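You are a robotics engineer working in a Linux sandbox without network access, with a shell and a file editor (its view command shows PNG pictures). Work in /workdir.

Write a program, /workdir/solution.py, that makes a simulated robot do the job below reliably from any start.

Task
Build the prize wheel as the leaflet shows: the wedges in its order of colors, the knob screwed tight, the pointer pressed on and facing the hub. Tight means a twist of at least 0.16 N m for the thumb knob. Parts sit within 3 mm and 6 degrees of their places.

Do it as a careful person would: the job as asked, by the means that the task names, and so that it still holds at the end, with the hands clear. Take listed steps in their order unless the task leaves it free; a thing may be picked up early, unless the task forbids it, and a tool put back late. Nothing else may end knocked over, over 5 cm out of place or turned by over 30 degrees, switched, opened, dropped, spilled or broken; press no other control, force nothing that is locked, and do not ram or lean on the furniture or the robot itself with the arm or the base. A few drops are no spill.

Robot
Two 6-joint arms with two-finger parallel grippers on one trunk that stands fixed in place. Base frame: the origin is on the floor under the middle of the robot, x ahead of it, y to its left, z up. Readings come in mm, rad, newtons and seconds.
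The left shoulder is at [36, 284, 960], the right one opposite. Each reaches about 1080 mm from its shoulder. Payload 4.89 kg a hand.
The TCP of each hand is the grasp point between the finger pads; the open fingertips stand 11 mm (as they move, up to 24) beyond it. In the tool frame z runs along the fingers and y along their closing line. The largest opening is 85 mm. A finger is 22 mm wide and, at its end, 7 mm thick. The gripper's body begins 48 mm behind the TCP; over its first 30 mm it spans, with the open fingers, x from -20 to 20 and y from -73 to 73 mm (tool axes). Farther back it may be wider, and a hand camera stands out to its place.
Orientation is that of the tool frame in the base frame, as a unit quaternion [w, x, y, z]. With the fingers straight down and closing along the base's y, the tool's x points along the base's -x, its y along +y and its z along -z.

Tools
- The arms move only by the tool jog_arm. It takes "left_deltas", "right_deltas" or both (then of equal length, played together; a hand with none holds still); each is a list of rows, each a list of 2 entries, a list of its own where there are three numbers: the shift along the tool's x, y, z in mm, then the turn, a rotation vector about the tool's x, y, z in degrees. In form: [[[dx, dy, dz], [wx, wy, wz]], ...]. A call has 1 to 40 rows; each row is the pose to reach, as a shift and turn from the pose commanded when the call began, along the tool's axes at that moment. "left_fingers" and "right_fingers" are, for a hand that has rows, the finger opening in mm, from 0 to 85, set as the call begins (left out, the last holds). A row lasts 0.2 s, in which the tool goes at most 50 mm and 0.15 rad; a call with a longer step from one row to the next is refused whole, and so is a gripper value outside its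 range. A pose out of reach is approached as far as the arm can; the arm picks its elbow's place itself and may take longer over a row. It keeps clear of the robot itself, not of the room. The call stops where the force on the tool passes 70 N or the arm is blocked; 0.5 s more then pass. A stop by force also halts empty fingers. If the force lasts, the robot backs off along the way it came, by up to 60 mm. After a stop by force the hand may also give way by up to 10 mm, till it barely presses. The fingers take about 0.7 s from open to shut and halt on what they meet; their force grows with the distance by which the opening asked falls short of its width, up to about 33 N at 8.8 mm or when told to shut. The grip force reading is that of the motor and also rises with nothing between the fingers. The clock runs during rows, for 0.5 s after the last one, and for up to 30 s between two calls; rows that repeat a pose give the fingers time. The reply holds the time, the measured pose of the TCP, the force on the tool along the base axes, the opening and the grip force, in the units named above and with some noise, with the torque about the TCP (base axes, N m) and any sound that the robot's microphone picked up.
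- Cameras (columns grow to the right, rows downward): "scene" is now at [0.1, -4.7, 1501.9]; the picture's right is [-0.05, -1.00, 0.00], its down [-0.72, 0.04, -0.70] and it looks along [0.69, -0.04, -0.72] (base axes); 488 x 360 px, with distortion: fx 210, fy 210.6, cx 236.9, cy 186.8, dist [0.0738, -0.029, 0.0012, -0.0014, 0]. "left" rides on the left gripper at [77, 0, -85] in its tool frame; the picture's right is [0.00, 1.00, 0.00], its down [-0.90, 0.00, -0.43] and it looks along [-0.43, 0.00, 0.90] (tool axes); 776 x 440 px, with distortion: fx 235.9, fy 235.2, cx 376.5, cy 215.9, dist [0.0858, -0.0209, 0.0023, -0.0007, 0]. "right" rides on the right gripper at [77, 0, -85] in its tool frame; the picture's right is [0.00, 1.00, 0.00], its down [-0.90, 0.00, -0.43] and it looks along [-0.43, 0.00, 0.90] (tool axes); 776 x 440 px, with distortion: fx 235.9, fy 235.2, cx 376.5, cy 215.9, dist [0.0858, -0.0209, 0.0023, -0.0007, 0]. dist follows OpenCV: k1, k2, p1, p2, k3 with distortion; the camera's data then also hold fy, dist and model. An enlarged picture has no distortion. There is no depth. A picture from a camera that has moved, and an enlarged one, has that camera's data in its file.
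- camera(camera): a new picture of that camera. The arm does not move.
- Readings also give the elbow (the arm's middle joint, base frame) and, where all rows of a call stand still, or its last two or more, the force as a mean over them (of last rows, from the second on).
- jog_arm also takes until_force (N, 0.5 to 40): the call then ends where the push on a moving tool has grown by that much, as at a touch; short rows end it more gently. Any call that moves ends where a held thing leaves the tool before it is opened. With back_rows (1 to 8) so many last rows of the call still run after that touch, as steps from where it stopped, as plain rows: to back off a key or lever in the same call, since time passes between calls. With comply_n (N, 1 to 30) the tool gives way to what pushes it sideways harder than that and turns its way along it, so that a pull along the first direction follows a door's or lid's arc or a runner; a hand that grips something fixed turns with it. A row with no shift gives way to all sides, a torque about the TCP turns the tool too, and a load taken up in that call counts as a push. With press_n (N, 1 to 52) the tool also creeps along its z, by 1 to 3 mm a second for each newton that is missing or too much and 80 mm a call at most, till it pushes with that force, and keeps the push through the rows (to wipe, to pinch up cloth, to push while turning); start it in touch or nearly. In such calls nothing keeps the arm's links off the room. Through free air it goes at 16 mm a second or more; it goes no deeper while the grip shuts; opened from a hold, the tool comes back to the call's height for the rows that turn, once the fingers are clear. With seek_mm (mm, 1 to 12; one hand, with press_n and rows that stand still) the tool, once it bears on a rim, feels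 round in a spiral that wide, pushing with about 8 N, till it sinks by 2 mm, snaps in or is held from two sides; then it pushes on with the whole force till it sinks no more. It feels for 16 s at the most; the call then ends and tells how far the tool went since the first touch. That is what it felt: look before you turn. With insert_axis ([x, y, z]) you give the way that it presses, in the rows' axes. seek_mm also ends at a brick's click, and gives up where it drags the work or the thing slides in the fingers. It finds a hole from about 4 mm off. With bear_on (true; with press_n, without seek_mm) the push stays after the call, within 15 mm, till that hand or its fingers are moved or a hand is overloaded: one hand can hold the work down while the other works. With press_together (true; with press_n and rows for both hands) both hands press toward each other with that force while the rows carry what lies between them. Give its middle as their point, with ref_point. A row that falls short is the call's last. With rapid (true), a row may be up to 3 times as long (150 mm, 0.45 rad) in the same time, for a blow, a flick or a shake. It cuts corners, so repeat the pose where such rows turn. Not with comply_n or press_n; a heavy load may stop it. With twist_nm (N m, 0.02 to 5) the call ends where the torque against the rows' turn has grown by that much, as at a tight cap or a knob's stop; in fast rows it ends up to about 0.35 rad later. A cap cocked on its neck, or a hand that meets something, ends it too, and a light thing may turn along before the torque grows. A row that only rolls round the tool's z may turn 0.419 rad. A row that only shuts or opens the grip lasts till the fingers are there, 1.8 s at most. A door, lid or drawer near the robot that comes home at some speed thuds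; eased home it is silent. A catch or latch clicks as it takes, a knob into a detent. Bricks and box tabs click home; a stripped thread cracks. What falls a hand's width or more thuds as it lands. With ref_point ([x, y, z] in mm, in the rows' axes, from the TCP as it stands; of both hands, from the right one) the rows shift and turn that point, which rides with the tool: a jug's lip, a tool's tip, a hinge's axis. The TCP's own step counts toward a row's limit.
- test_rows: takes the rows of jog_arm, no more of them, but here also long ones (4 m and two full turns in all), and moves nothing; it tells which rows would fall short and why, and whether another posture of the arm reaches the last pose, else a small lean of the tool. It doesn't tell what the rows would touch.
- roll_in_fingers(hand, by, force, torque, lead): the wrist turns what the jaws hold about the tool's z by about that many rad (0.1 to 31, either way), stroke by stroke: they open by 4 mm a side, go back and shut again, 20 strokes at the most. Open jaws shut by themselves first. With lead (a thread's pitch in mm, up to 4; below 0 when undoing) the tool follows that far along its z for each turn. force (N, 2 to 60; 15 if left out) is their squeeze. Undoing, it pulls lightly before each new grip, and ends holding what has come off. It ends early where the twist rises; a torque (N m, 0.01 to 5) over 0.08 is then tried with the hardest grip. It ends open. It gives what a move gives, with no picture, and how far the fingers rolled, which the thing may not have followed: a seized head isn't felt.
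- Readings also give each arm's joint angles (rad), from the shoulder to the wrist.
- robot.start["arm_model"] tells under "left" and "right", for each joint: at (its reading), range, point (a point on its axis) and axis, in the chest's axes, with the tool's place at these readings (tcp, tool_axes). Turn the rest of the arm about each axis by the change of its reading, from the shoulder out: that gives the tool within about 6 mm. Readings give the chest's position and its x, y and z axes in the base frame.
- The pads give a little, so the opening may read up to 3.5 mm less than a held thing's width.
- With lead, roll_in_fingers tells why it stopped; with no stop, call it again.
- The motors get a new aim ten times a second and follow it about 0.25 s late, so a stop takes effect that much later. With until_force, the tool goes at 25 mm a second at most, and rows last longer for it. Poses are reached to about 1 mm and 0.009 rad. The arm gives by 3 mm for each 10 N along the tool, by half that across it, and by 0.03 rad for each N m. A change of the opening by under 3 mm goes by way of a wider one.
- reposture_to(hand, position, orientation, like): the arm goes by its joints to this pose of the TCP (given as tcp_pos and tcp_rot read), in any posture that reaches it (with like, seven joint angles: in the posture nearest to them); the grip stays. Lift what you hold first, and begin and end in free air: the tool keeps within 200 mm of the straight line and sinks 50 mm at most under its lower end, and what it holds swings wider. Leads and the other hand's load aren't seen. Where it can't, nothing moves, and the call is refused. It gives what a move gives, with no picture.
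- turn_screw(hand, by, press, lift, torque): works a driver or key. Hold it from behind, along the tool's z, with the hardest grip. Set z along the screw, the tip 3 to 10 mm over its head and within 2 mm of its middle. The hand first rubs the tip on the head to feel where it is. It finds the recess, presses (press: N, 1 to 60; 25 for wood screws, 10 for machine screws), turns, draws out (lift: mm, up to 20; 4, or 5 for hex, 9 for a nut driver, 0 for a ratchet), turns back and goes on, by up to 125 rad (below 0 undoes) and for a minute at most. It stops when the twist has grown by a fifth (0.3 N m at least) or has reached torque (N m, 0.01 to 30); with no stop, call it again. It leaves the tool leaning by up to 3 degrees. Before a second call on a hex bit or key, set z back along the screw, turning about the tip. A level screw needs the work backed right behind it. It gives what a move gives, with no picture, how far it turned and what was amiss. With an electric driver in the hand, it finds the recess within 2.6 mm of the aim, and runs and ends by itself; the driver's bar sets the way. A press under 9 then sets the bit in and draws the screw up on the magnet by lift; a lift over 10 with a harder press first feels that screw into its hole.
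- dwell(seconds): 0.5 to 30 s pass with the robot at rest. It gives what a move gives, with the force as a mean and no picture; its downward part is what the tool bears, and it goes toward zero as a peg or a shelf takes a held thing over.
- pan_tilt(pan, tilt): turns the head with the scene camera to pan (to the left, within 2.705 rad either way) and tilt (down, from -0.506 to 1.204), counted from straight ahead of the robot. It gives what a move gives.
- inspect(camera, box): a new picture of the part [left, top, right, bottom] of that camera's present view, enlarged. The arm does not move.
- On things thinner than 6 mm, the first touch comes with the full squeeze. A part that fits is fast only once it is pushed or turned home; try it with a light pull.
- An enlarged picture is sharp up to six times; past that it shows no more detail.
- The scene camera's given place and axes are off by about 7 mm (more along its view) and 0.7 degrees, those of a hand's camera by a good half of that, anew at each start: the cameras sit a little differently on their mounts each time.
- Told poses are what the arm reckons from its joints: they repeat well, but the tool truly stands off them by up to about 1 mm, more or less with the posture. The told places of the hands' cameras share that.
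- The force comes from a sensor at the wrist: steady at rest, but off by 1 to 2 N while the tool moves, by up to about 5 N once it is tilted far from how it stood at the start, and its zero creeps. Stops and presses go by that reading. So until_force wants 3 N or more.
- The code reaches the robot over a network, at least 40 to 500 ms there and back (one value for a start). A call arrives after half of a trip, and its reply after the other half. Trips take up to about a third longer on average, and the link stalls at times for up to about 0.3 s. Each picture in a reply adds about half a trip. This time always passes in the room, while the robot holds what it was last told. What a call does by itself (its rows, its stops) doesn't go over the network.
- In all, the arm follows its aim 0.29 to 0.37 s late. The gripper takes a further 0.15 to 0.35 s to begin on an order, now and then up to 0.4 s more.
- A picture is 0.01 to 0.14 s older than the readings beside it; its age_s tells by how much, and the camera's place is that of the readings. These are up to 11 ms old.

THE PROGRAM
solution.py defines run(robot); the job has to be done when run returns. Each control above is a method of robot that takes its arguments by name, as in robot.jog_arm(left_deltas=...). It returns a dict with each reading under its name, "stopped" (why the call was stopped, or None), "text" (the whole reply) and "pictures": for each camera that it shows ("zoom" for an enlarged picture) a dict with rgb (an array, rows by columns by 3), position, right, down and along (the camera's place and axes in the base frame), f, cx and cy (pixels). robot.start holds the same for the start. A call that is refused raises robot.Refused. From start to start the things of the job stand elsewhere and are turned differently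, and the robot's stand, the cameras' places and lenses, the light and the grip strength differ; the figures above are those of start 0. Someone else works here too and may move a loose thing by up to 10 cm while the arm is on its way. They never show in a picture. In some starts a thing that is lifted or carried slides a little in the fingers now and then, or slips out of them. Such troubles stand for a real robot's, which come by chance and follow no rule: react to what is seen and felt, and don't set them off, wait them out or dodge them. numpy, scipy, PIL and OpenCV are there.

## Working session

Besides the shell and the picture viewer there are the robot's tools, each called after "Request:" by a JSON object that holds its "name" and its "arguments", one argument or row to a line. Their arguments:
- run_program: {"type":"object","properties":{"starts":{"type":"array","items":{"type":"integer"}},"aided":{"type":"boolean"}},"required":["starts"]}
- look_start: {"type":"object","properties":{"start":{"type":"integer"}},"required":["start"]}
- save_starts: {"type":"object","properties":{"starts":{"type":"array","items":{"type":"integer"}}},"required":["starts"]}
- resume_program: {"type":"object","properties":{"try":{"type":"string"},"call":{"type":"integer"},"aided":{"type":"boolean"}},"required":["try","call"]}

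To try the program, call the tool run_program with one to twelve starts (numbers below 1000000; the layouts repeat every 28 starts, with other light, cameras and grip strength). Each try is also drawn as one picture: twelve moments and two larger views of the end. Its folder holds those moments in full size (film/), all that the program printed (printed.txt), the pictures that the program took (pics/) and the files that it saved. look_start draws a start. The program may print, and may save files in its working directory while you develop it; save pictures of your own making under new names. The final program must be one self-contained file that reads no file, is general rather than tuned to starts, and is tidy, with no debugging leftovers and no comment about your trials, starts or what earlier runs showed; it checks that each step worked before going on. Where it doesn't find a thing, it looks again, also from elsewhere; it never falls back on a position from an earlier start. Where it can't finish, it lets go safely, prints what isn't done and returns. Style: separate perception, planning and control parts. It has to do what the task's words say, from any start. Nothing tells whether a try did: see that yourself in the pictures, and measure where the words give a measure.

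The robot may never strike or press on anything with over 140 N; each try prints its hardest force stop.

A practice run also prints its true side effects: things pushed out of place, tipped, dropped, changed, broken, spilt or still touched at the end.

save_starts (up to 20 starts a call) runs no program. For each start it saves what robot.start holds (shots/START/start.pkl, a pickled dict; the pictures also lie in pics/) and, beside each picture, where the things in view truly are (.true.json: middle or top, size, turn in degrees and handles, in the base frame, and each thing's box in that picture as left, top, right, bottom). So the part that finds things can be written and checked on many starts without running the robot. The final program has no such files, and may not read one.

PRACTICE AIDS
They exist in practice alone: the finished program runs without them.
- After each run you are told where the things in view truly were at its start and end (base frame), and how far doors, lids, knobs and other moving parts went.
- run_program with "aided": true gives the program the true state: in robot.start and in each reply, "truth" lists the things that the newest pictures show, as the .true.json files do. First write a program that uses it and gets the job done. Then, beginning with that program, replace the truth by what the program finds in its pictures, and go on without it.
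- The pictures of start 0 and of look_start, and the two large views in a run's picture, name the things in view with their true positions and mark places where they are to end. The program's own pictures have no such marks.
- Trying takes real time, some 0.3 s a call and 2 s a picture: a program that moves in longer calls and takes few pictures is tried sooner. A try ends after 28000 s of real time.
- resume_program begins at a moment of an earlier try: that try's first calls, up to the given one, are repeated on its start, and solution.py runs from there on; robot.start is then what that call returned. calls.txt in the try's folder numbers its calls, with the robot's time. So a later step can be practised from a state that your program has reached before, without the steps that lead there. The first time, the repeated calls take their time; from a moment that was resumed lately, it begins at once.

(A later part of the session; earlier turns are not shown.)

```bash
cd /workdir; ls runs/034_start5603; cat runs/034_start5603/printed.txt; wc -l runs/034_start5603/calls.txt; wc -l src/*
```

```text
calls.txt
film
film.png
pics
printed.txt
solution.py
Leaflet, clockwise: yellow wedge, blue wedge, white wedge, red wedge, orange wedge, black wedge, green wedge, purple wedge
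Fitted: collar
Fitted: disc
Fitted: yellow wedge
Fitted: blue wedge
Fitted: white wedge
Fitted: red wedge
Fitted: orange wedge
Fitted: black wedge
Fitted: green wedge
Trouble with the purple wedge: it doesn't sit right
Fitted: purple wedge
The purple wedge needs a closer look
Fitted: purple wedge
Trouble with the hub cover: it doesn't sit right
Trouble with the hub cover: it doesn't sit right
Trouble with the hub cover: it doesn't sit right
Trouble with the hub cover: it doesn't sit right
Trouble with the hub cover: it doesn't sit right
Trouble with the hub cover: it doesn't sit right
Trouble with the hub cover: it doesn't sit right
Trouble with the hub cover: it doesn't sit right
Giving up: 8 attempts with the hub cover failed
Not fitted: hub cover, knob, pointer
519 runs/034_start5603/calls.txt
  224 src/10_geometry.py
  311 src/20_kit.py
  218 src/30_view.py
  438 src/40_find.py
  375 src/60_plan.py
  333 src/70_arm.py
  277 src/80_build.py
 2176 total
```

```bash
cd /workdir; cat src/80_build.py
```

```text
ATTEMPTS = 8
TIGHT_TWIST, FULL_TWIST = 0.2, 0.38     # N m; safely over the 0.16 that counts as tight
PRESS_FORCE = 15.0


class Builder:
    """Carries out the leaflet's steps."""

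    def __init__(self, robot):
        self.troubles = (Setback, robot.Refused)
        self.bench = Bench()
        self.scout = Scout(robot, self.bench)

    def build(self):
        bench = self.bench
        try:
            self.persist("kit", self.scout.take_stock)
            self.fit_up_to(bench.wedges[-1])
            self.persist("wheel", self.review_wedges)
            self.fit_up_to(bench.pointer)
        except self.troubles as trouble:
            print(f"Giving up: {trouble}")
        self.withdraw()
        missing = ", ".join(part.name for part in bench.loose)
        print(f"Not fitted: {missing}" if missing else "The prize wheel is complete.")

    def fit_up_to(self, last):
        parts = self.bench.parts
        for part in parts[:parts.index(last) + 1]:
            if not part.fitted:
                self.persist(part.name, functools.partial(self.install, part),
                             functools.partial(self.regroup, part))
                print(f"Fitted: {part.name}")

    def persist(self, subject, step, recover=None):
        for attempt in range(ATTEMPTS):
            try:
                if attempt and recover:
                    recover()
                return step()
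            except self.troubles as trouble:
                print(f"Trouble with the {subject}: {trouble}")
        raise Setback(f"{ATTEMPTS} attempts with the {subject} failed")

    def regroup(self, part):
        """Empties the hands and finds out where everything is now."""
        part.letdowns.append(self.scout.working.aim)
        for arm in self.scout.arms.values():
            self.empty(arm)
        last = part.place
        self.scout.survey()
        self.scout.look_over()
        hints = [part.place] * (part.place is not last) + [last, self.bench.seat(part)]
        self.scout.scour(part, hints)

    def review_wedges(self):
        """Looks the wedges over before the cover locks them in. A doubtful one counts as loose."""
        arm = self.scout.look_over()
        for wedge in self.bench.wedges:
            with contextlib.suppress(Setback):
                self.scout.sight(arm, wedge)
                if self.is_on(wedge) or norm(self.offset(wedge)) < 3:
                    wedge.place = self.bench.seat(wedge)
                    continue
            print(f"The {wedge.name} needs a closer look")
            wedge.place, wedge.fitted = None, False

    def withdraw(self):
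        for arm in self.scout.arms.values():
            try:
                self.empty(arm)
                arm.travel(rest_pose(arm.side), WIDE_OPEN)
            except self.troubles as trouble:
                print(f"The {arm.side} hand could not withdraw: {trouble}")

    def empty(self, arm):
        part = arm.load
        if part and not self.is_on(part):
            move = Move(arm.side, inv(arm.hold), arm.width)
            landing = plan_landing(self.bench, part, move, stopovers(self.bench, part, 20))
            self.set_down(arm, cheapest([landing], "there is no room to set it down").goal)
        elif part or arm.reading("grasp_force") > 2:
            arm.release()

    def install(self, part):
        if part.place is None:
            self.scout.scour(part, [self.bench.seat(part)])
        if not self.is_on(part):
            arm, goal = self.fetch(part)
            self.insert(arm, part, goal)
            self.leave_on(arm, part)
        if part.kind is KNOB:
            self.screw(part)
        if part.kind is POINTER:
            self.press_home(part)
        self.accept(part)

    def accept(self, part):
        if not self.is_on(part):
            raise Setback("it doesn't sit right")
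        part.place, part.fitted = self.bench.seat(part) @ turn(z=self.offset(part)[5]), True

    def offset(self, part):
        """The part's shift and turn from its seat."""
        return step_of(inv(part.kind.twin(self.bench.seat(part), part.place)) @ part.place)

    def is_on(self, part):
        """Whether the part sits in its place, or has only to be screwed or pressed home."""
        offset = self.offset(part)
        aside, height, tilt, yaw = norm(offset[:2]), offset[2], norm(offset[3:5]), abs(offset[5])
        if part.kind is WEDGE:
            return aside < 2.5 and -4 < height < 1.5 and tilt < 1.8 and yaw < 3
        threaded = aside < 6    # so near, the axle or the post runs through it and centres it
        aligned = tilt < 3 and (yaw < 5 or part.kind is KNOB)
        return threaded and aligned and -3 < height < part.kind.drive + 2

    def approach(self, part, plan):
        """Brings an open hand round the part, looking first. Gives the arm and the planned move."""
        hover = hover_for(part.kind)
        for _ in range(3):
            move, expected = plan(self.bench, part), part.place
            arm = self.scout.take_arm(move.side)
            arm.travel(raised(expected @ move.grasp, hover), opening_for(move.width))
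            self.scout.sight(arm, part)
            if mismatch(expected, part.place) < 5:
                arm.move(raised(part.place @ move.grasp, hover - 18))
                if arm.lower(part.place @ move.grasp) > 2:
                    raise Setback("the fingers met something")
                return arm, move
        raise Setback("it doesn't stay put")

    def fetch(self, part):
        """Picks the part up in a grasp that serves at its seat. Gives the arm and the goal."""
        for _ in range(5):
            arm, move = self.approach(part, plan_move)
            if not move.width:
                self.drag(arm, part, move.goal)
                continue
            arm.seize(part, move.width)
            if not arm.probe(raised(arm.aim, 12)):
                arm.release()
                raise Setback("it doesn't lift freely")
            if apart(move.goal, self.bench.seat(part)) < 1:
                return arm, move.goal
            self.set_down(arm, move.goal)
        raise Setback("no grasp gets it to its seat")

    def drag(self, arm, part, goal):
        """Presses the fingertip on the part, draws it along and looks where it has stayed."""
        arm.lower(arm.aim, stride=1, beyond=8)
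        arm.jog([raised(arm.aim, -2.5)] * 2)
        arm.probe(goal @ inv(part.place) @ arm.aim, stride=5, force=2 * PRESS_FORCE)
        arm.follow(glide(arm.side, arm.aim, raised(arm.aim, hover_for(part.kind))))
        self.scout.scour(part, [goal])

    def set_down(self, arm, goal):
        arm.travel(raised(goal @ inv(arm.hold), 15))
        arm.lower(goal @ inv(arm.hold), stride=3, beyond=8)
        self.let_go(arm, arm.load, back=40)

    def let_go(self, arm, part, back=0):
        """Opens, draws the fingers back, rises and looks where the part has stayed."""
        arm.release()
        if back:
            arm.move(arm.aim @ shift(z=-back))
        arm.move(raised(arm.aim, hover_for(part.kind) - back / 2))
        self.scout.sight(arm, part, 15 + back / 2)

    def leave_on(self, arm, part):
        """Lets go of a part on its seat, and checks by eye that it is on."""
        self.let_go(arm, part)
        if part.kind is not DISC:
            self.scout.sight_work(arm, part)
        if not self.is_on(part):
            raise Setback("it doesn't sit right")

    def insert(self, arm, part, goal):
        """Lines the held part up over its seat by eye, and slides it down by feel."""
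        for attempt in range(3):
            home = self.line_up(arm, part, goal)
            arm.move(raised(home, part.kind.entry + 6))
            seeks = attempt // 2 if part.kind is WEDGE else 2   # a seek turns the wheel along
            if self.slide_down(arm, home[2, 3] + part.kind.drive, seeks):
                return
        raise Setback("it doesn't go down to its seat")

    def line_up(self, arm, part, goal):
        """Goes high over the seat and only then low, looking each time. Gives the pose to reach."""
        def home():
            return part.kind.twin(self.bench.seat(part), goal) @ inv(arm.hold)

        for _ in range(7):
            expected = home()
            over_seat = mismatch(arm.aim, raised(expected, (arm.aim - expected)[2, 3])) < 8
            if over_seat:
                arm.move(raised(expected, part.kind.entry + 9))
            else:
                arm.travel(raised(expected, max(part.kind.entry + 18, 38)))
            self.scout.sight_load(arm)
            if part.kind is not DISC:   # which hides the stand
                self.scout.sight_work(arm, part)
            if over_seat and mismatch(expected, home()) < 3:
                return home()
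        raise Setback("it can't be lined up")

    def slide_down(self, arm, z, seeks):
        """Lowers the tool to a height, feeling round where it catches. Tells whether it did."""
        slack = 0.8 + arm.load.kind.entry / 9   # a part well down the axle drops the rest
        for caught in range(seeks + 1):
            if caught:
                arm.feel_round()
            if arm.lower(raised(arm.aim, z - arm.aim[2, 3]), stride=3, beyond=2.5) < slack:
                return True
        return False

    def press_home(self, pointer):
        """Presses the pointer on. If it isn't heard to snap, a light pull tries it."""
        for _ in range(3):
            arm, _ = self.approach(pointer, plan_move)
            arm.settle()
            idle = arm.reading("wrist_force")
            arm.seize(pointer, POINTER.width)
            arm.lower(arm.aim, stride=1, beyond=14, force=PRESS_FORCE)
            if not self.bench.pointer_fast:
                self.bench.pointer_fast = arm.tug(idle)
                arm.lower(arm.aim, stride=1, beyond=20, force=PRESS_FORCE)
            self.leave_on(arm, pointer)
            if self.bench.pointer_fast:
                return
            print("The pointer is not fast yet")
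        raise Setback("it hasn't snapped on")

    def screw(self, knob):
        for _ in range(8):
            self.run_down(knob)
            if self.tighten(knob):
                if self.offset(knob)[2] > 2.5:
                    raise Setback("it binds before it is down")
                return
        raise Setback("it doesn't get tight")

    def run_down(self, knob):
        """Turns the knob in long strokes with a light grip, till it resists or should be down."""
        arm, stroke = self.approach(knob, plan_stroke)
        angle = SECTOR * (round(-yaw_of(inv(knob.place) @ stroke.goal) / SECTOR) % 8)
        stride = 23 if tilt_of(stroke.grasp) > 178 else 12
        axle, start = pose(knob.place[:3, 3]), arm.aim
        while True:
            arm.seize(knob, KNOB.width, gap=KNOB.width - 4)
            turning = helix(start, axle, angle, stride)
            if not arm.follow(turning, rapid=True, twist_nm=0.1) or self.offset(knob)[2] < -1.5:
                break
            arm.release()
            back = [raised(tool, -THREAD_PITCH * angle / 360) for tool in [*turning[-2::-1], start]]
            arm.follow(back, rapid=True)
            start = back[-1]
        self.let_go(arm, knob)

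    def tighten(self, knob):
        """Turns on in small steps with the hardest grip. Tells whether the knob got tight."""
        arm, _ = self.approach(knob, plan_stroke)
        axle, twists = knob.place[:3, 3], []
        arm.settle()
        idle = arm.twist_about(axle)
        arm.seize(knob, KNOB.width)
        for tool in helix(arm.aim, pose(axle), SECTOR, 2.5):
            arm.jog([tool] * 4)
            twists.append(arm.twist_about(axle) - idle)
            if twists[-1] > FULL_TWIST:
                break
        self.leave_on(arm, knob)
        print(f"The knob took a twist of {max(twists):.2f} N m")
        return twists[-1] > FULL_TWIST or np.percentile(twists, 75) > TIGHT_TWIST


def run(robot):
    Builder(robot).build()
```

```bash
cd /workdir; cat src/40_find.py
```

```text
def flatten(view, plane, cells, cell):
    """A grid of so many cells each way on a plane, the view laid onto it, and what it covers."""
    steps = cell * np.arange(-cells, cells + 1)
    grid = apply(plane, np.stack(np.meshgrid(steps, steps, [0]), axis=-1)[:, :, 0])
    pixels = view.project(grid)
    px_per_cell = cell * view.lens.focal[0] / norm(plane[:3, 3] - view.eye)
    smooth = cv2.GaussianBlur(view.image, (0, 0), max(0.3, 0.4 * px_per_cell))
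    return grid, sample(smooth, pixels), view.lens.covers(pixels)


class EdgeField:
    """A view's edges on a plane, for finding outlines of some radius within reach of its middle.

    The edges' angles are doubled, so that it doesn't matter which side of an edge is brighter.
    """

    def __init__(self, view, plane, reach, radius, cell):
        self.plane, self.cell, self.size = plane, cell, int(radius / cell) + 2
        grid, flat, covered = flatten(view, plane, int(reach / cell) + self.size, cell)
        dx, dy = gradients(flat, 0.8)
        xx, yy, xy = (dx * dx).sum(2), (dy * dy).sum(2), (dx * dy).sum(2)
        floor = (1.5 + 0.02 * cv2.blur(flat.mean(2), (15, 15))) ** 2
        doubled = np.dstack([xx - yy, 2 * xy]) * (covered / (xx + yy + floor))[..., None]
        self.field = cv2.GaussianBlur(doubled.astype(np.float32), (0, 0), 0.6)
        self.spots = grid[self.size:, self.size:]

    def hits(self, points, tangents, period, count):
        """The poses on the plane where an outline shows best, each with its clarity."""
        best = best_yaw = -1.0
        for yaw in np.arange(0, period or 1, np.clip(240 / (self.size * self.cell), 2, 9)):
            column, row, _ = np.round(apply(turn(z=yaw), points).T / self.cell).astype(int)
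            pattern = np.zeros((2 * self.size + 1, 2 * self.size + 1, 2), np.float32)
            np.add.at(pattern, (row + self.size, column + self.size),
                      -direction(2 * (bearing(tangents.T) + yaw)) / len(points))
            score = cv2.matchTemplate(self.field, pattern, cv2.TM_CCORR)
            best_yaw, best = np.where(score > best, yaw, best_yaw), np.maximum(score, best)
        return [(pose(self.spots[at], self.plane[:3, :3]) @ turn(z=best_yaw[at]), float(best[at]))
                for at in peaks_of(best, count, max(self.size // 2, 8), 0.2)]


def peaks_of(scores, count, spacing, least):
    """The rows and columns of the highest scores that lie apart."""
    scores, peaks = scores.copy(), []
    while len(peaks) < count and scores.max() > least:
        row, column = divmod(int(scores.argmax()), scores.shape[1])
        peaks.append((row, column))
        cv2.circle(scores, (column, row), spacing, least, -1)
    return peaks


def level_hits(view, kind, centre, reach, count, z=TABLE_Z):
    """Upright poses within reach of the centre where a kind's plan shows, each with its clarity."""
    cell = float(np.clip(kind.radius / 40, 1.0, 1.6 if kind is DISC else 3.0))
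    points, tangents, top = kind.plan.points, kind.plan.edges[:, 3:6], kind.plan.points[0, 2]
    edges = EdgeField(view, shift(*centre, z + top), reach, kind.radius, cell)
    hits = [(raised(place, -top), clarity)
            for place, clarity in edges.hits(points, tangents, kind.period, count)]
    return [(right_way_round(view, place) if kind is STAND else place, clarity)
            for place, clarity in hits if view.shows(apply(place, points)).mean() > 0.5]


def right_way_round(view, place):
    """The stand's board looks the same both ways; its axle and post do not."""
    contrast = cv2.dilate(norm(np.dstack(view.slopes), axis=2), np.ones((5, 5)))
    fittings = STAND.shape.points[STAND.shape.points[:, 2] > BOARD_TOP + 1]
    return max(STAND.lookalikes(place),
               key=lambda way: sample(contrast, view.project(apply(way, fittings))[None]).mean())


# How a paint may look on a top face and on a side: its range of brightness, and the most glare.
LIGHTINGS = (((0.45, 1.7), 250), ((0.3, 1.3), 50))
ANY_LIGHTING = ((0.25, 1.6), 130)
TABLE_LIGHTING, PAGE_LIGHTING = ((0.4, 1.4), 0), ((0.65, 1.15), 40)


def dimmed(colours):
    """Over-bright colours brought down to 255, with their hue kept."""
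    return colours * 255 / np.maximum(colours.max(-1, keepdims=True), 255)


@functools.cache
def looks_of(paint, gains, glare, white):
    gain, haze = np.meshgrid(np.linspace(*gains, 20), np.arange(0, glare + 1, 12))
    looks = ((gain.reshape(-1, 1) * paint) ** 1.5 + haze.reshape(-1, 1) ** 1.5) ** (1 / 1.5)
    return KDTree(dimmed(np.minimum(looks, white)))


def paint_miss(colours, paint, lighting, white=255):
    """How far colours lie from the nearest look of a paint, to a camera that clips at white."""
    return looks_of(paint, *lighting, white).query(dimmed(colours))[0]


def colour_doubt(view, part, place):
    """How unlike the part's paint the view is at that place, and how much more like a rival's."""
    faces = [view.colours(apply(place, points)) for points in part.kind.faces]
    paints = [part.colour, *(WEDGE_COLOURS.values() if part.kind is WEDGE else ())]
    misses = [[paint_miss(np.median(colours, 0), paint, lighting, view.white) for paint in paints]
              for colours, lighting in zip(faces, LIGHTINGS) if len(colours)]
    if not misses:
        return 1.0 if faces else 0.1
    misses = np.mean(misses, axis=0)
    return misses[0] / 150 + (misses[0] - misses.min()) / 30


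def attitudes_of(kind, step=12):
    """Poses of every tilt, round the part's middle, but for their turn about the vertical."""
    for tilt in range(0, 181, step):
        for spin in np.arange(0, kind.period or 1, step / np.sin(np.radians(tilt)).clip(0.01)):
            yield turn(x=tilt) @ turn(z=spin) @ shift(*-kind.middle)


class PaintField:
    """Where a part's paint shows round a point, on a plane that faces the camera.

    A cell is 1 for the paint and -1 for another colour. It is 0 where it is hidden, and where
    its colour may as well be that of the things known to be there.
    """
    CELLS = 16      # in the part's size

    def __init__(self, view, bench, part, point, cells):
        self.kind, self.eye, self.cell = part.kind, view.eye, part.kind.size / self.CELLS
        self.plane = pose(point, Rotation.align_vectors(view.eye - point, UP)[0].as_matrix())
        self.grid, flat, _ = flatten(view, self.plane, cells, self.cell)
        colours = flat * view.balance
        miss = paint_miss(colours, part.colour, ANY_LIGHTING, view.white)
        table_miss = paint_miss(colours, TABLE_COLOUR, TABLE_LIGHTING, view.white)
        on_table = bench.inset(along_sight(view.eye, self.grid, TABLE_Z)) > 5
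        rival = np.where(on_table, table_miss, miss)
        for thing in bench.all_but(part):
            covered = shadow_of(thing.solids, self.grid, view.eye)
            near = grown(covered, 1)
            other = paint_miss(colours[near], thing.colour or part.colour, ANY_LIGHTING, view.white)
            rival[~grown(~covered, 1)] = np.inf
            rival[near] = np.minimum(rival[near], other)
        nearer = (self.grid - part.kind.size * unit(self.grid - view.eye)).reshape(-1, 3)
        shown = view.shows(nearer).reshape(miss.shape)
        self.values = np.float32(np.trunc((rival.clip(0, 45) - miss) / 8).clip(-1, 1) * shown)

    def spots(self, count):
        """Points on the sight lines to the largest patches of the paint."""
        share = cv2.GaussianBlur(self.values.clip(0), (0, 0), self.CELLS / 2,
                                 borderType=cv2.BORDER_CONSTANT)
        return [self.grid[at] for at in peaks_of(share, count, 2 * self.CELLS, 0.15)]

    def silhouette(self, place, grid):
        return shadow_of(self.kind.shape.moved(place).solids, grid, self.eye)

    def agreement(self, place):
        """How well the paint fills the part's silhouette without spilling over; at most 1."""
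        inside = self.silhouette(place, self.grid)
        rim = grown(inside, 3) & ~inside
        return self.values[inside].mean() - self.values[rim].clip(0).mean()

    def hits(self):
        """For each attitude of the part, the pose whose silhouette suits best, with its score."""
        half, centre = self.CELLS + 2, len(self.grid) // 2
        window = self.grid[centre - half:centre + half + 1, centre - half:centre + half + 1]
        attitudes = list(attitudes_of(self.kind))
        masks = np.float32([self.silhouette(self.plane @ way, window) for way in attitudes])
        yaws, scores = range(0, 360, 10), []
        for yaw in yaws:
            turning = cv2.getRotationMatrix2D((centre, centre), yaw, 1)
            turned = cv2.warpAffine(self.values, turning, None)
            windows = sliding_window_view(turned, window.shape[:2])
            scores.append(np.tensordot(windows, masks, ((2, 3), (1, 2))))
        for attitude, score in zip(attitudes, np.moveaxis(scores, -1, 0)):
            k, row, column = np.unravel_index(score.argmax(), score.shape)
            offset = self.cell * (np.array([column, row]) + half - centre)
            yield self.plane @ turn(z=yaws[k]) @ shift(*offset) @ attitude, score.max()


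def paint_spots(view, bench, part, near, count=2):
    """Points on the sight lines to the largest patches of a part's paint, in a view of a point."""
    span = norm(view.eye - near) * norm(view.lens.size / 2 / view.lens.focal)
    cells = int(min(span, 400) * PaintField.CELLS / part.kind.size)
    return PaintField(view, bench, part, near, cells).spots(count)


def tumbled_guesses(view, bench, part):
    """Distinct poses of any tilt at which the part's silhouette suits a patch of its paint."""
    steepest = 181 if part.kind.pinches else 50
    for spot in paint_spots(view, bench, part, part.centre):
        for height in (13, 35, 60):
            point = along_sight(view.eye, spot, TABLE_Z + height)
            hits, taken = PaintField(view, bench, part, point, 26).hits(), []
            for place, _ in sorted(hits, key=lambda hit: -hit[1]):
                turns = [angle_between(part.kind.twin(other, place), place) for other in taken]
                if tilt_of(place) < steepest and min(turns, default=180) > 30:
                    taken.append(place)
                if len(taken) == 4:
                    break
            yield from taken


def colour_balance(view, centre, radius):
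    """The gains that give the table on a ring around a point its known colour."""
    ring = np.vstack([circle(radius + extra) + centre for extra in (0, 10, 20)])
    return view.balance * TABLE_COLOUR / np.median(view.colours(at_height(ring, TABLE_Z)), axis=0)


def search(view, kind, centre, reach, count):
    """Sightings of things of one kind that stand on the table near a point."""
    spread, tries = kind.spread(3, 3, 8, 1, 1, 3), 1 + int(kind.radius // 2)
    return [replace(fit(view, kind.shape, place, spread, tries), clarity=clarity)
            for place, clarity in level_hits(view, kind, centre, reach, count)]


def doubt(sighting, part):
    """Below zero where the sighting may well be of the part."""
    return colour_doubt(sighting.view, part, sighting.place) + 0.1 - sighting.merit


def assign(parts, sightings):
    """Pairs parts of one kind with their sightings; parts without one are left out."""
    def middle(sighting):
        return apply(sighting.standing_at(TABLE_Z, kind), kind.plan.points.mean(0))

    kind, distinct = parts[0].kind, []
    for sighting in sorted(sightings, key=lambda sighting: -sighting.merit):
        if all(norm(middle(sighting) - middle(other)) > 35 for other in distinct):
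            distinct.append(sighting)
    doubts = np.array([[min(doubt(sighting, part), 0) for sighting in distinct] for part in parts])
    return {parts[row]: distinct[column] for row, column in zip(*linear_sum_assignment(doubts))
            if doubts[row, column] < 0}


def find_parts(bench, patches, parts):
    """Sightings of the parts that lie on the table, in views that come with their middles."""
    found = {}
    for kind in dict.fromkeys(part.kind for part in parts):
        alike = [part for part in parts if part.kind is kind]
        count = {STAND: 1, DISC: 1, WEDGE: 10}.get(kind, 4)
        found |= assign(alike, [sighting for view, centre in patches
                                for sighting in search(view, kind, centre, 330, count)
                                if bench.inset(sighting.place[:2, 3]) > 10])
    return found


def measure(view, kind, guess, levels):
    """A sighting near the guess: upright on one of the levels, if the view allows that."""
    free = fit(view, kind.shape, guess, kind.spread(3, 3, 5, 2.5, 2.5, 3))
    level = kind.spread(1.5, 1.5, 0.4, 0.2, 0.2, 2)
    resting = [fit(view, kind.shape, free.standing_at(z, kind), level)
               for z in levels if abs(z - free.place[2, 3]) < 8]
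    return max(resting + [free], key=lambda sighting: sighting.support - 0.08 * (sighting is free))


def measure_held(view, kind, tool, hold):
    """A sighting of a held part. It can slide and turn between the pads, but not tip them."""
    grasp = inv(hold)
    pads = upright(*grasp[:3, 3], bearing(grasp[:2, 1]) - 90)
    spread = kind.spread(2.5, 0.7, 3, 0.6, 4, 3)
    seen = fit(view, kind.shape.moved(inv(pads)), tool @ hold @ pads, spread)
    return replace(seen, place=seen.place @ inv(pads))


def settled(sighting, bench, part):
    """The sighting's place, slid along the line of sight till the part rests on something."""
    point = apply(sighting.place, part.kind.middle)
    places = [sighting.slid(point, point[2] + change) for change in range(-24, 25, 2)]
    return min(places, key=lambda place: abs(bench.clearance(part, place))
               + abs(place - sighting.place)[2, 3] / 4)


def lettering_agrees(view, kind, place, must_show=False):
    """Lettering tells a part's top from its underside, and from its empty seat."""
    top_shows = apply(inv(place), view.eye)[2] > 0
    colours = view.colours(apply(place, np.multiply(kind.lettering, [1, 1, top_shows])))
    if len(colours) < len(kind.lettering) / 2:
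        return not must_show
    dark, light = np.percentile(colours, [10, 90], axis=0)
    if norm(light - dark) > 60:
        return top_shows
    washed_out = norm(view.white - light) < 15
    return not must_show if washed_out else not top_shows


def misgiving(sighting, bench, part, strict):
    """A closer judgement than doubt, for views from a hand.

    A strict one also goes by the silhouette, or, for a part on its seat, by any lettering.
    """
    view, place, kind = sighting.view, sighting.place, part.kind
    total = doubt(sighting, part) + max(TABLE_Z - 6 - kind.foot(place)[2], 0) / 30
    seated = bench.seated(part, place)
    if bench.taken(part, place):
        total += 0.3
    if kind.lettering and not lettering_agrees(view, kind, place, strict and seated):
        total += 0.7
    if strict and not seated:
        agreement = PaintField(view, bench, part, apply(place, kind.middle), 22).agreement(place)
        total += 0.15 + (0.6 - agreement) * (0.3 if tilt_of(place) < 45 else 0.8)
    if tilt_of(place) > 45:
        total += max(abs(bench.clearance(part, place)) - 4, 0) / 60
    return total


def level_sightings(view, bench, part, reach, heights):
    """Sightings at the best of the places where a part's outline shows, level, at the heights."""
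    centre = part.place[:2, 3]
    hits = [hit for z in heights for hit in level_hits(view, part.kind, centre, reach, 6, z)]
    hits.sort(key=lambda hit: colour_doubt(view, part, hit[0]) - hit[1])
    for place, _ in hits[:2 + len(heights)]:
        yield measure(view, part.kind, place, bench.levels(part))


def tilted_sightings(view, bench, part, level_place):
    """Sightings of a part on patches of its paint, and upside down where it seemed level."""
    flipped = level_place @ shift(z=part.kind.height) @ turn(x=180)
    guesses = [flipped] if part.kind.pinches else []
    for guess in (*guesses, *tumbled_guesses(view, bench, part)):
        rough = fit(view, part.kind.shape, guess, part.kind.spread(4, 4, 4, 6, 6, 6))
        yield measure(view, part.kind, settled(rough, bench, part), bench.levels(part))


def recognise(view, bench, part, reach, lost=False, leeway=0.0):
    """The best sighting of a part near its last place, or None. A lost part may lie any way."""
    kind, any_way = part.kind, lost or tilt_of(part.place) > 10
    judge = functools.cache(lambda sighting: misgiving(sighting, bench, part, any_way))
    best = measure(view, kind, part.place, bench.levels(part))
    if lost or misgiving(best, bench, part, False) > -0.55:
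        heights = [part.place[2, 3], *TABLE_Z + np.arange(0, 75 * any_way, 9)]
        if judge(best) > -0.7:
            best = min([best, *level_sightings(view, bench, part, reach, heights)], key=judge)
        if any_way and judge(best) > (-0.55 if bench.seated(part, best.place) else -0.7):
            best = min([best, *tilted_sightings(view, bench, part, best.place)], key=judge)
        if best.support + leeway < 0.55 or judge(best) - leeway > -0.3:
            return None
    if tilt_of(best.place) > 10 and kind.foot(best.place)[2] < TABLE_Z + 6:
        best.place = best.slid(kind.foot(best.place), TABLE_Z)
    return replace(best, place=kind.twin(best.place, part.place))


def recognise_group(view, group, z):
    """A sighting of the first of several things that move as one. It stands at that height."""
    base, shape = group[0], shape_of(group, group[0].place)

    def evidence(thing, place):
        """1 where the thing shows in full, -1 where something else does, 0 where it is hidden."""
        shown = view.shows(apply(place, thing.kind.faces[0])).mean()
        return shown * (1 - 2 * min(colour_doubt(view, thing, place), 1))

    def surprise(place):
        change = place @ inv(base.place)
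        return (np.sqrt(abs(yaw_of(change)) / 180)
                - sum(evidence(thing, change @ thing.place) for thing in group[1:]))

    def fit_near(place):
        guess = min(base.kind.lookalikes(place), key=surprise)
        return fit(view, shape, guess, base.kind.spread(3, 3, 0.5, 0.2, 0.2, 2.5))

    best = fit_near(upright(*base.place[:2, 3], z, yaw_of(base.place)))
    if best.support < 0.75:
        for place, _ in level_hits(view, base.kind, base.place[:2, 3], 110, 1, z):
            other = fit_near(place)
            best = other if other.support > best.support + 0.15 else best
    return best


def calibrate(sightings, known=()):
    """A camera's mount from (part, sighting) pairs, given that the parts lie on the table.

    Gives the mount, the parts' places and how far the worst sighting is at odds with them,
    in multiples of an edge's tolerance. Known parts stay put.
    """
    parts = list(dict.fromkeys(part for part, _ in sightings))
    freedom = [0.1 if part in known else 100 for part in parts]
    spread = np.r_[4, 4, 8, 0.5, 0.5, 0.5, np.repeat(freedom, 3)]
    pairings = []
    for part, seen in sightings:
        matches = Matches(seen.view, part.kind.shape, part.kind.twin(seen.place, part.place), 1)
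        pairings.append((part, matches, *matches.pair(0, matches.tolerance)))

    def unpack(values):
        return motion(values[:6]), {
            part: upright(*part.place[:2, 3] + step[:2], TABLE_Z, yaw_of(part.place) + step[2])
            for part, step in zip(parts, values[6:].reshape(-1, 3))}

    def misfits(values):
        mount, places = unpack(values)
        return [(matches.shifts(places[part], mount) - misses) * np.sqrt(shares) / matches.tolerance
                for part, matches, misses, shares in pairings]

    values = least_squares(lambda values: np.concatenate([*misfits(values), values / spread / 5]),
                           np.zeros(len(spread)), max_nfev=20).x
    worst = max(norm(misfit) for misfit, (part, _) in zip(misfits(values), sightings)
                if part in (known or parts))
    return *unpack(values), worst


def find_table(view, near):
    """The middle of the table, near a point; or None."""
    rim = loop(rectangle(*TABLE_SIZE), 0, spacing=10)
    edges = EdgeField(view, shift(*near, TABLE_Z), 300, TABLE_SIZE.max() / 2, 5)
    hits = edges.hits(rim.points, rim.edges[:, 3:6], 0, 1)
    return hits[0][0][:2, 3] if hits else None


def find_leaflet(view, stand):
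    """The pose of the white sheet behind the stand, or None."""
    pale = cv2.GaussianBlur((view.image * view.balance).min(2).astype(np.float32), (0, 0), 1.5)
    border = loop(rectangle(*SHEET_SIZE), 0, spacing=50).moved(SHEET).edges
    feet = np.array(list(itertools.product(range(80, 400, 7), range(-220, 221, 7)))) + stand[:2, 3]
    options = []
    for yaw in range(-30, 31, 3):
        inside, outside = (
            sample(pale, view.project(at_height(feet, TABLE_Z)[:, None]
                                      + apply(turn(z=yaw), border[:, :3] + out * border[:, 6:9])))
            for out in (-4, 5))
        contrast = np.tanh((inside - outside) / 60).mean(1)
        options.append((contrast.max(), *feet[contrast.argmax()], TABLE_Z, yaw))
    contrast, *best = max(options)
    return upright(*best) if contrast > 0.3 else None


def read_leaflet(view, place, wedges):
    """Each wedge's bearing in the leaflet's view from above, with the pointer at 0; or None."""
    across, up = (np.arange(-size / 2, size / 2, 1.5) for size in SHEET_SIZE)
    grid = np.stack(np.meshgrid(across, up, [0.0]), axis=-1)[:, :, 0]
    page = sample(view.image, view.project(apply(place @ SHEET, grid)))
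    page *= 245 / np.percentile(page, 75, axis=(0, 1))
    misses = np.minimum([paint_miss(page, wedge.colour, PAGE_LIGHTING) for wedge in wedges], 100)
    options = []
    for radius in (11, 14, 18):     # of the ring of samples, in the page's cells
        by_sector = np.zeros((8, *misses.shape), np.float32)
        for k, side, scale in itertools.product(range(8), (-10, 0, 10), (0.85, 1.15)):
            right, above = np.round(radius * scale * direction(SECTOR * k + side)).astype(int)
            by_sector[k] += np.roll(misses, (-above, -right), axis=(1, 2)) / 6
        total = by_sector.min(0).sum(0)
        row, column = np.unravel_index(total.argmin(), total.shape)
        options.append((total.min(), by_sector[:, :, row, column].copy()))
    table = min(options, key=lambda option: option[0])[1]
    sectors, colours = linear_sum_assignment(table)
    if table[sectors, colours].max() > 45 or (table.argmin(1) != colours).sum() > 1:
        return None
    return {wedges[colour]: SECTOR * sector for sector, colour in zip(sectors, colours)}
```

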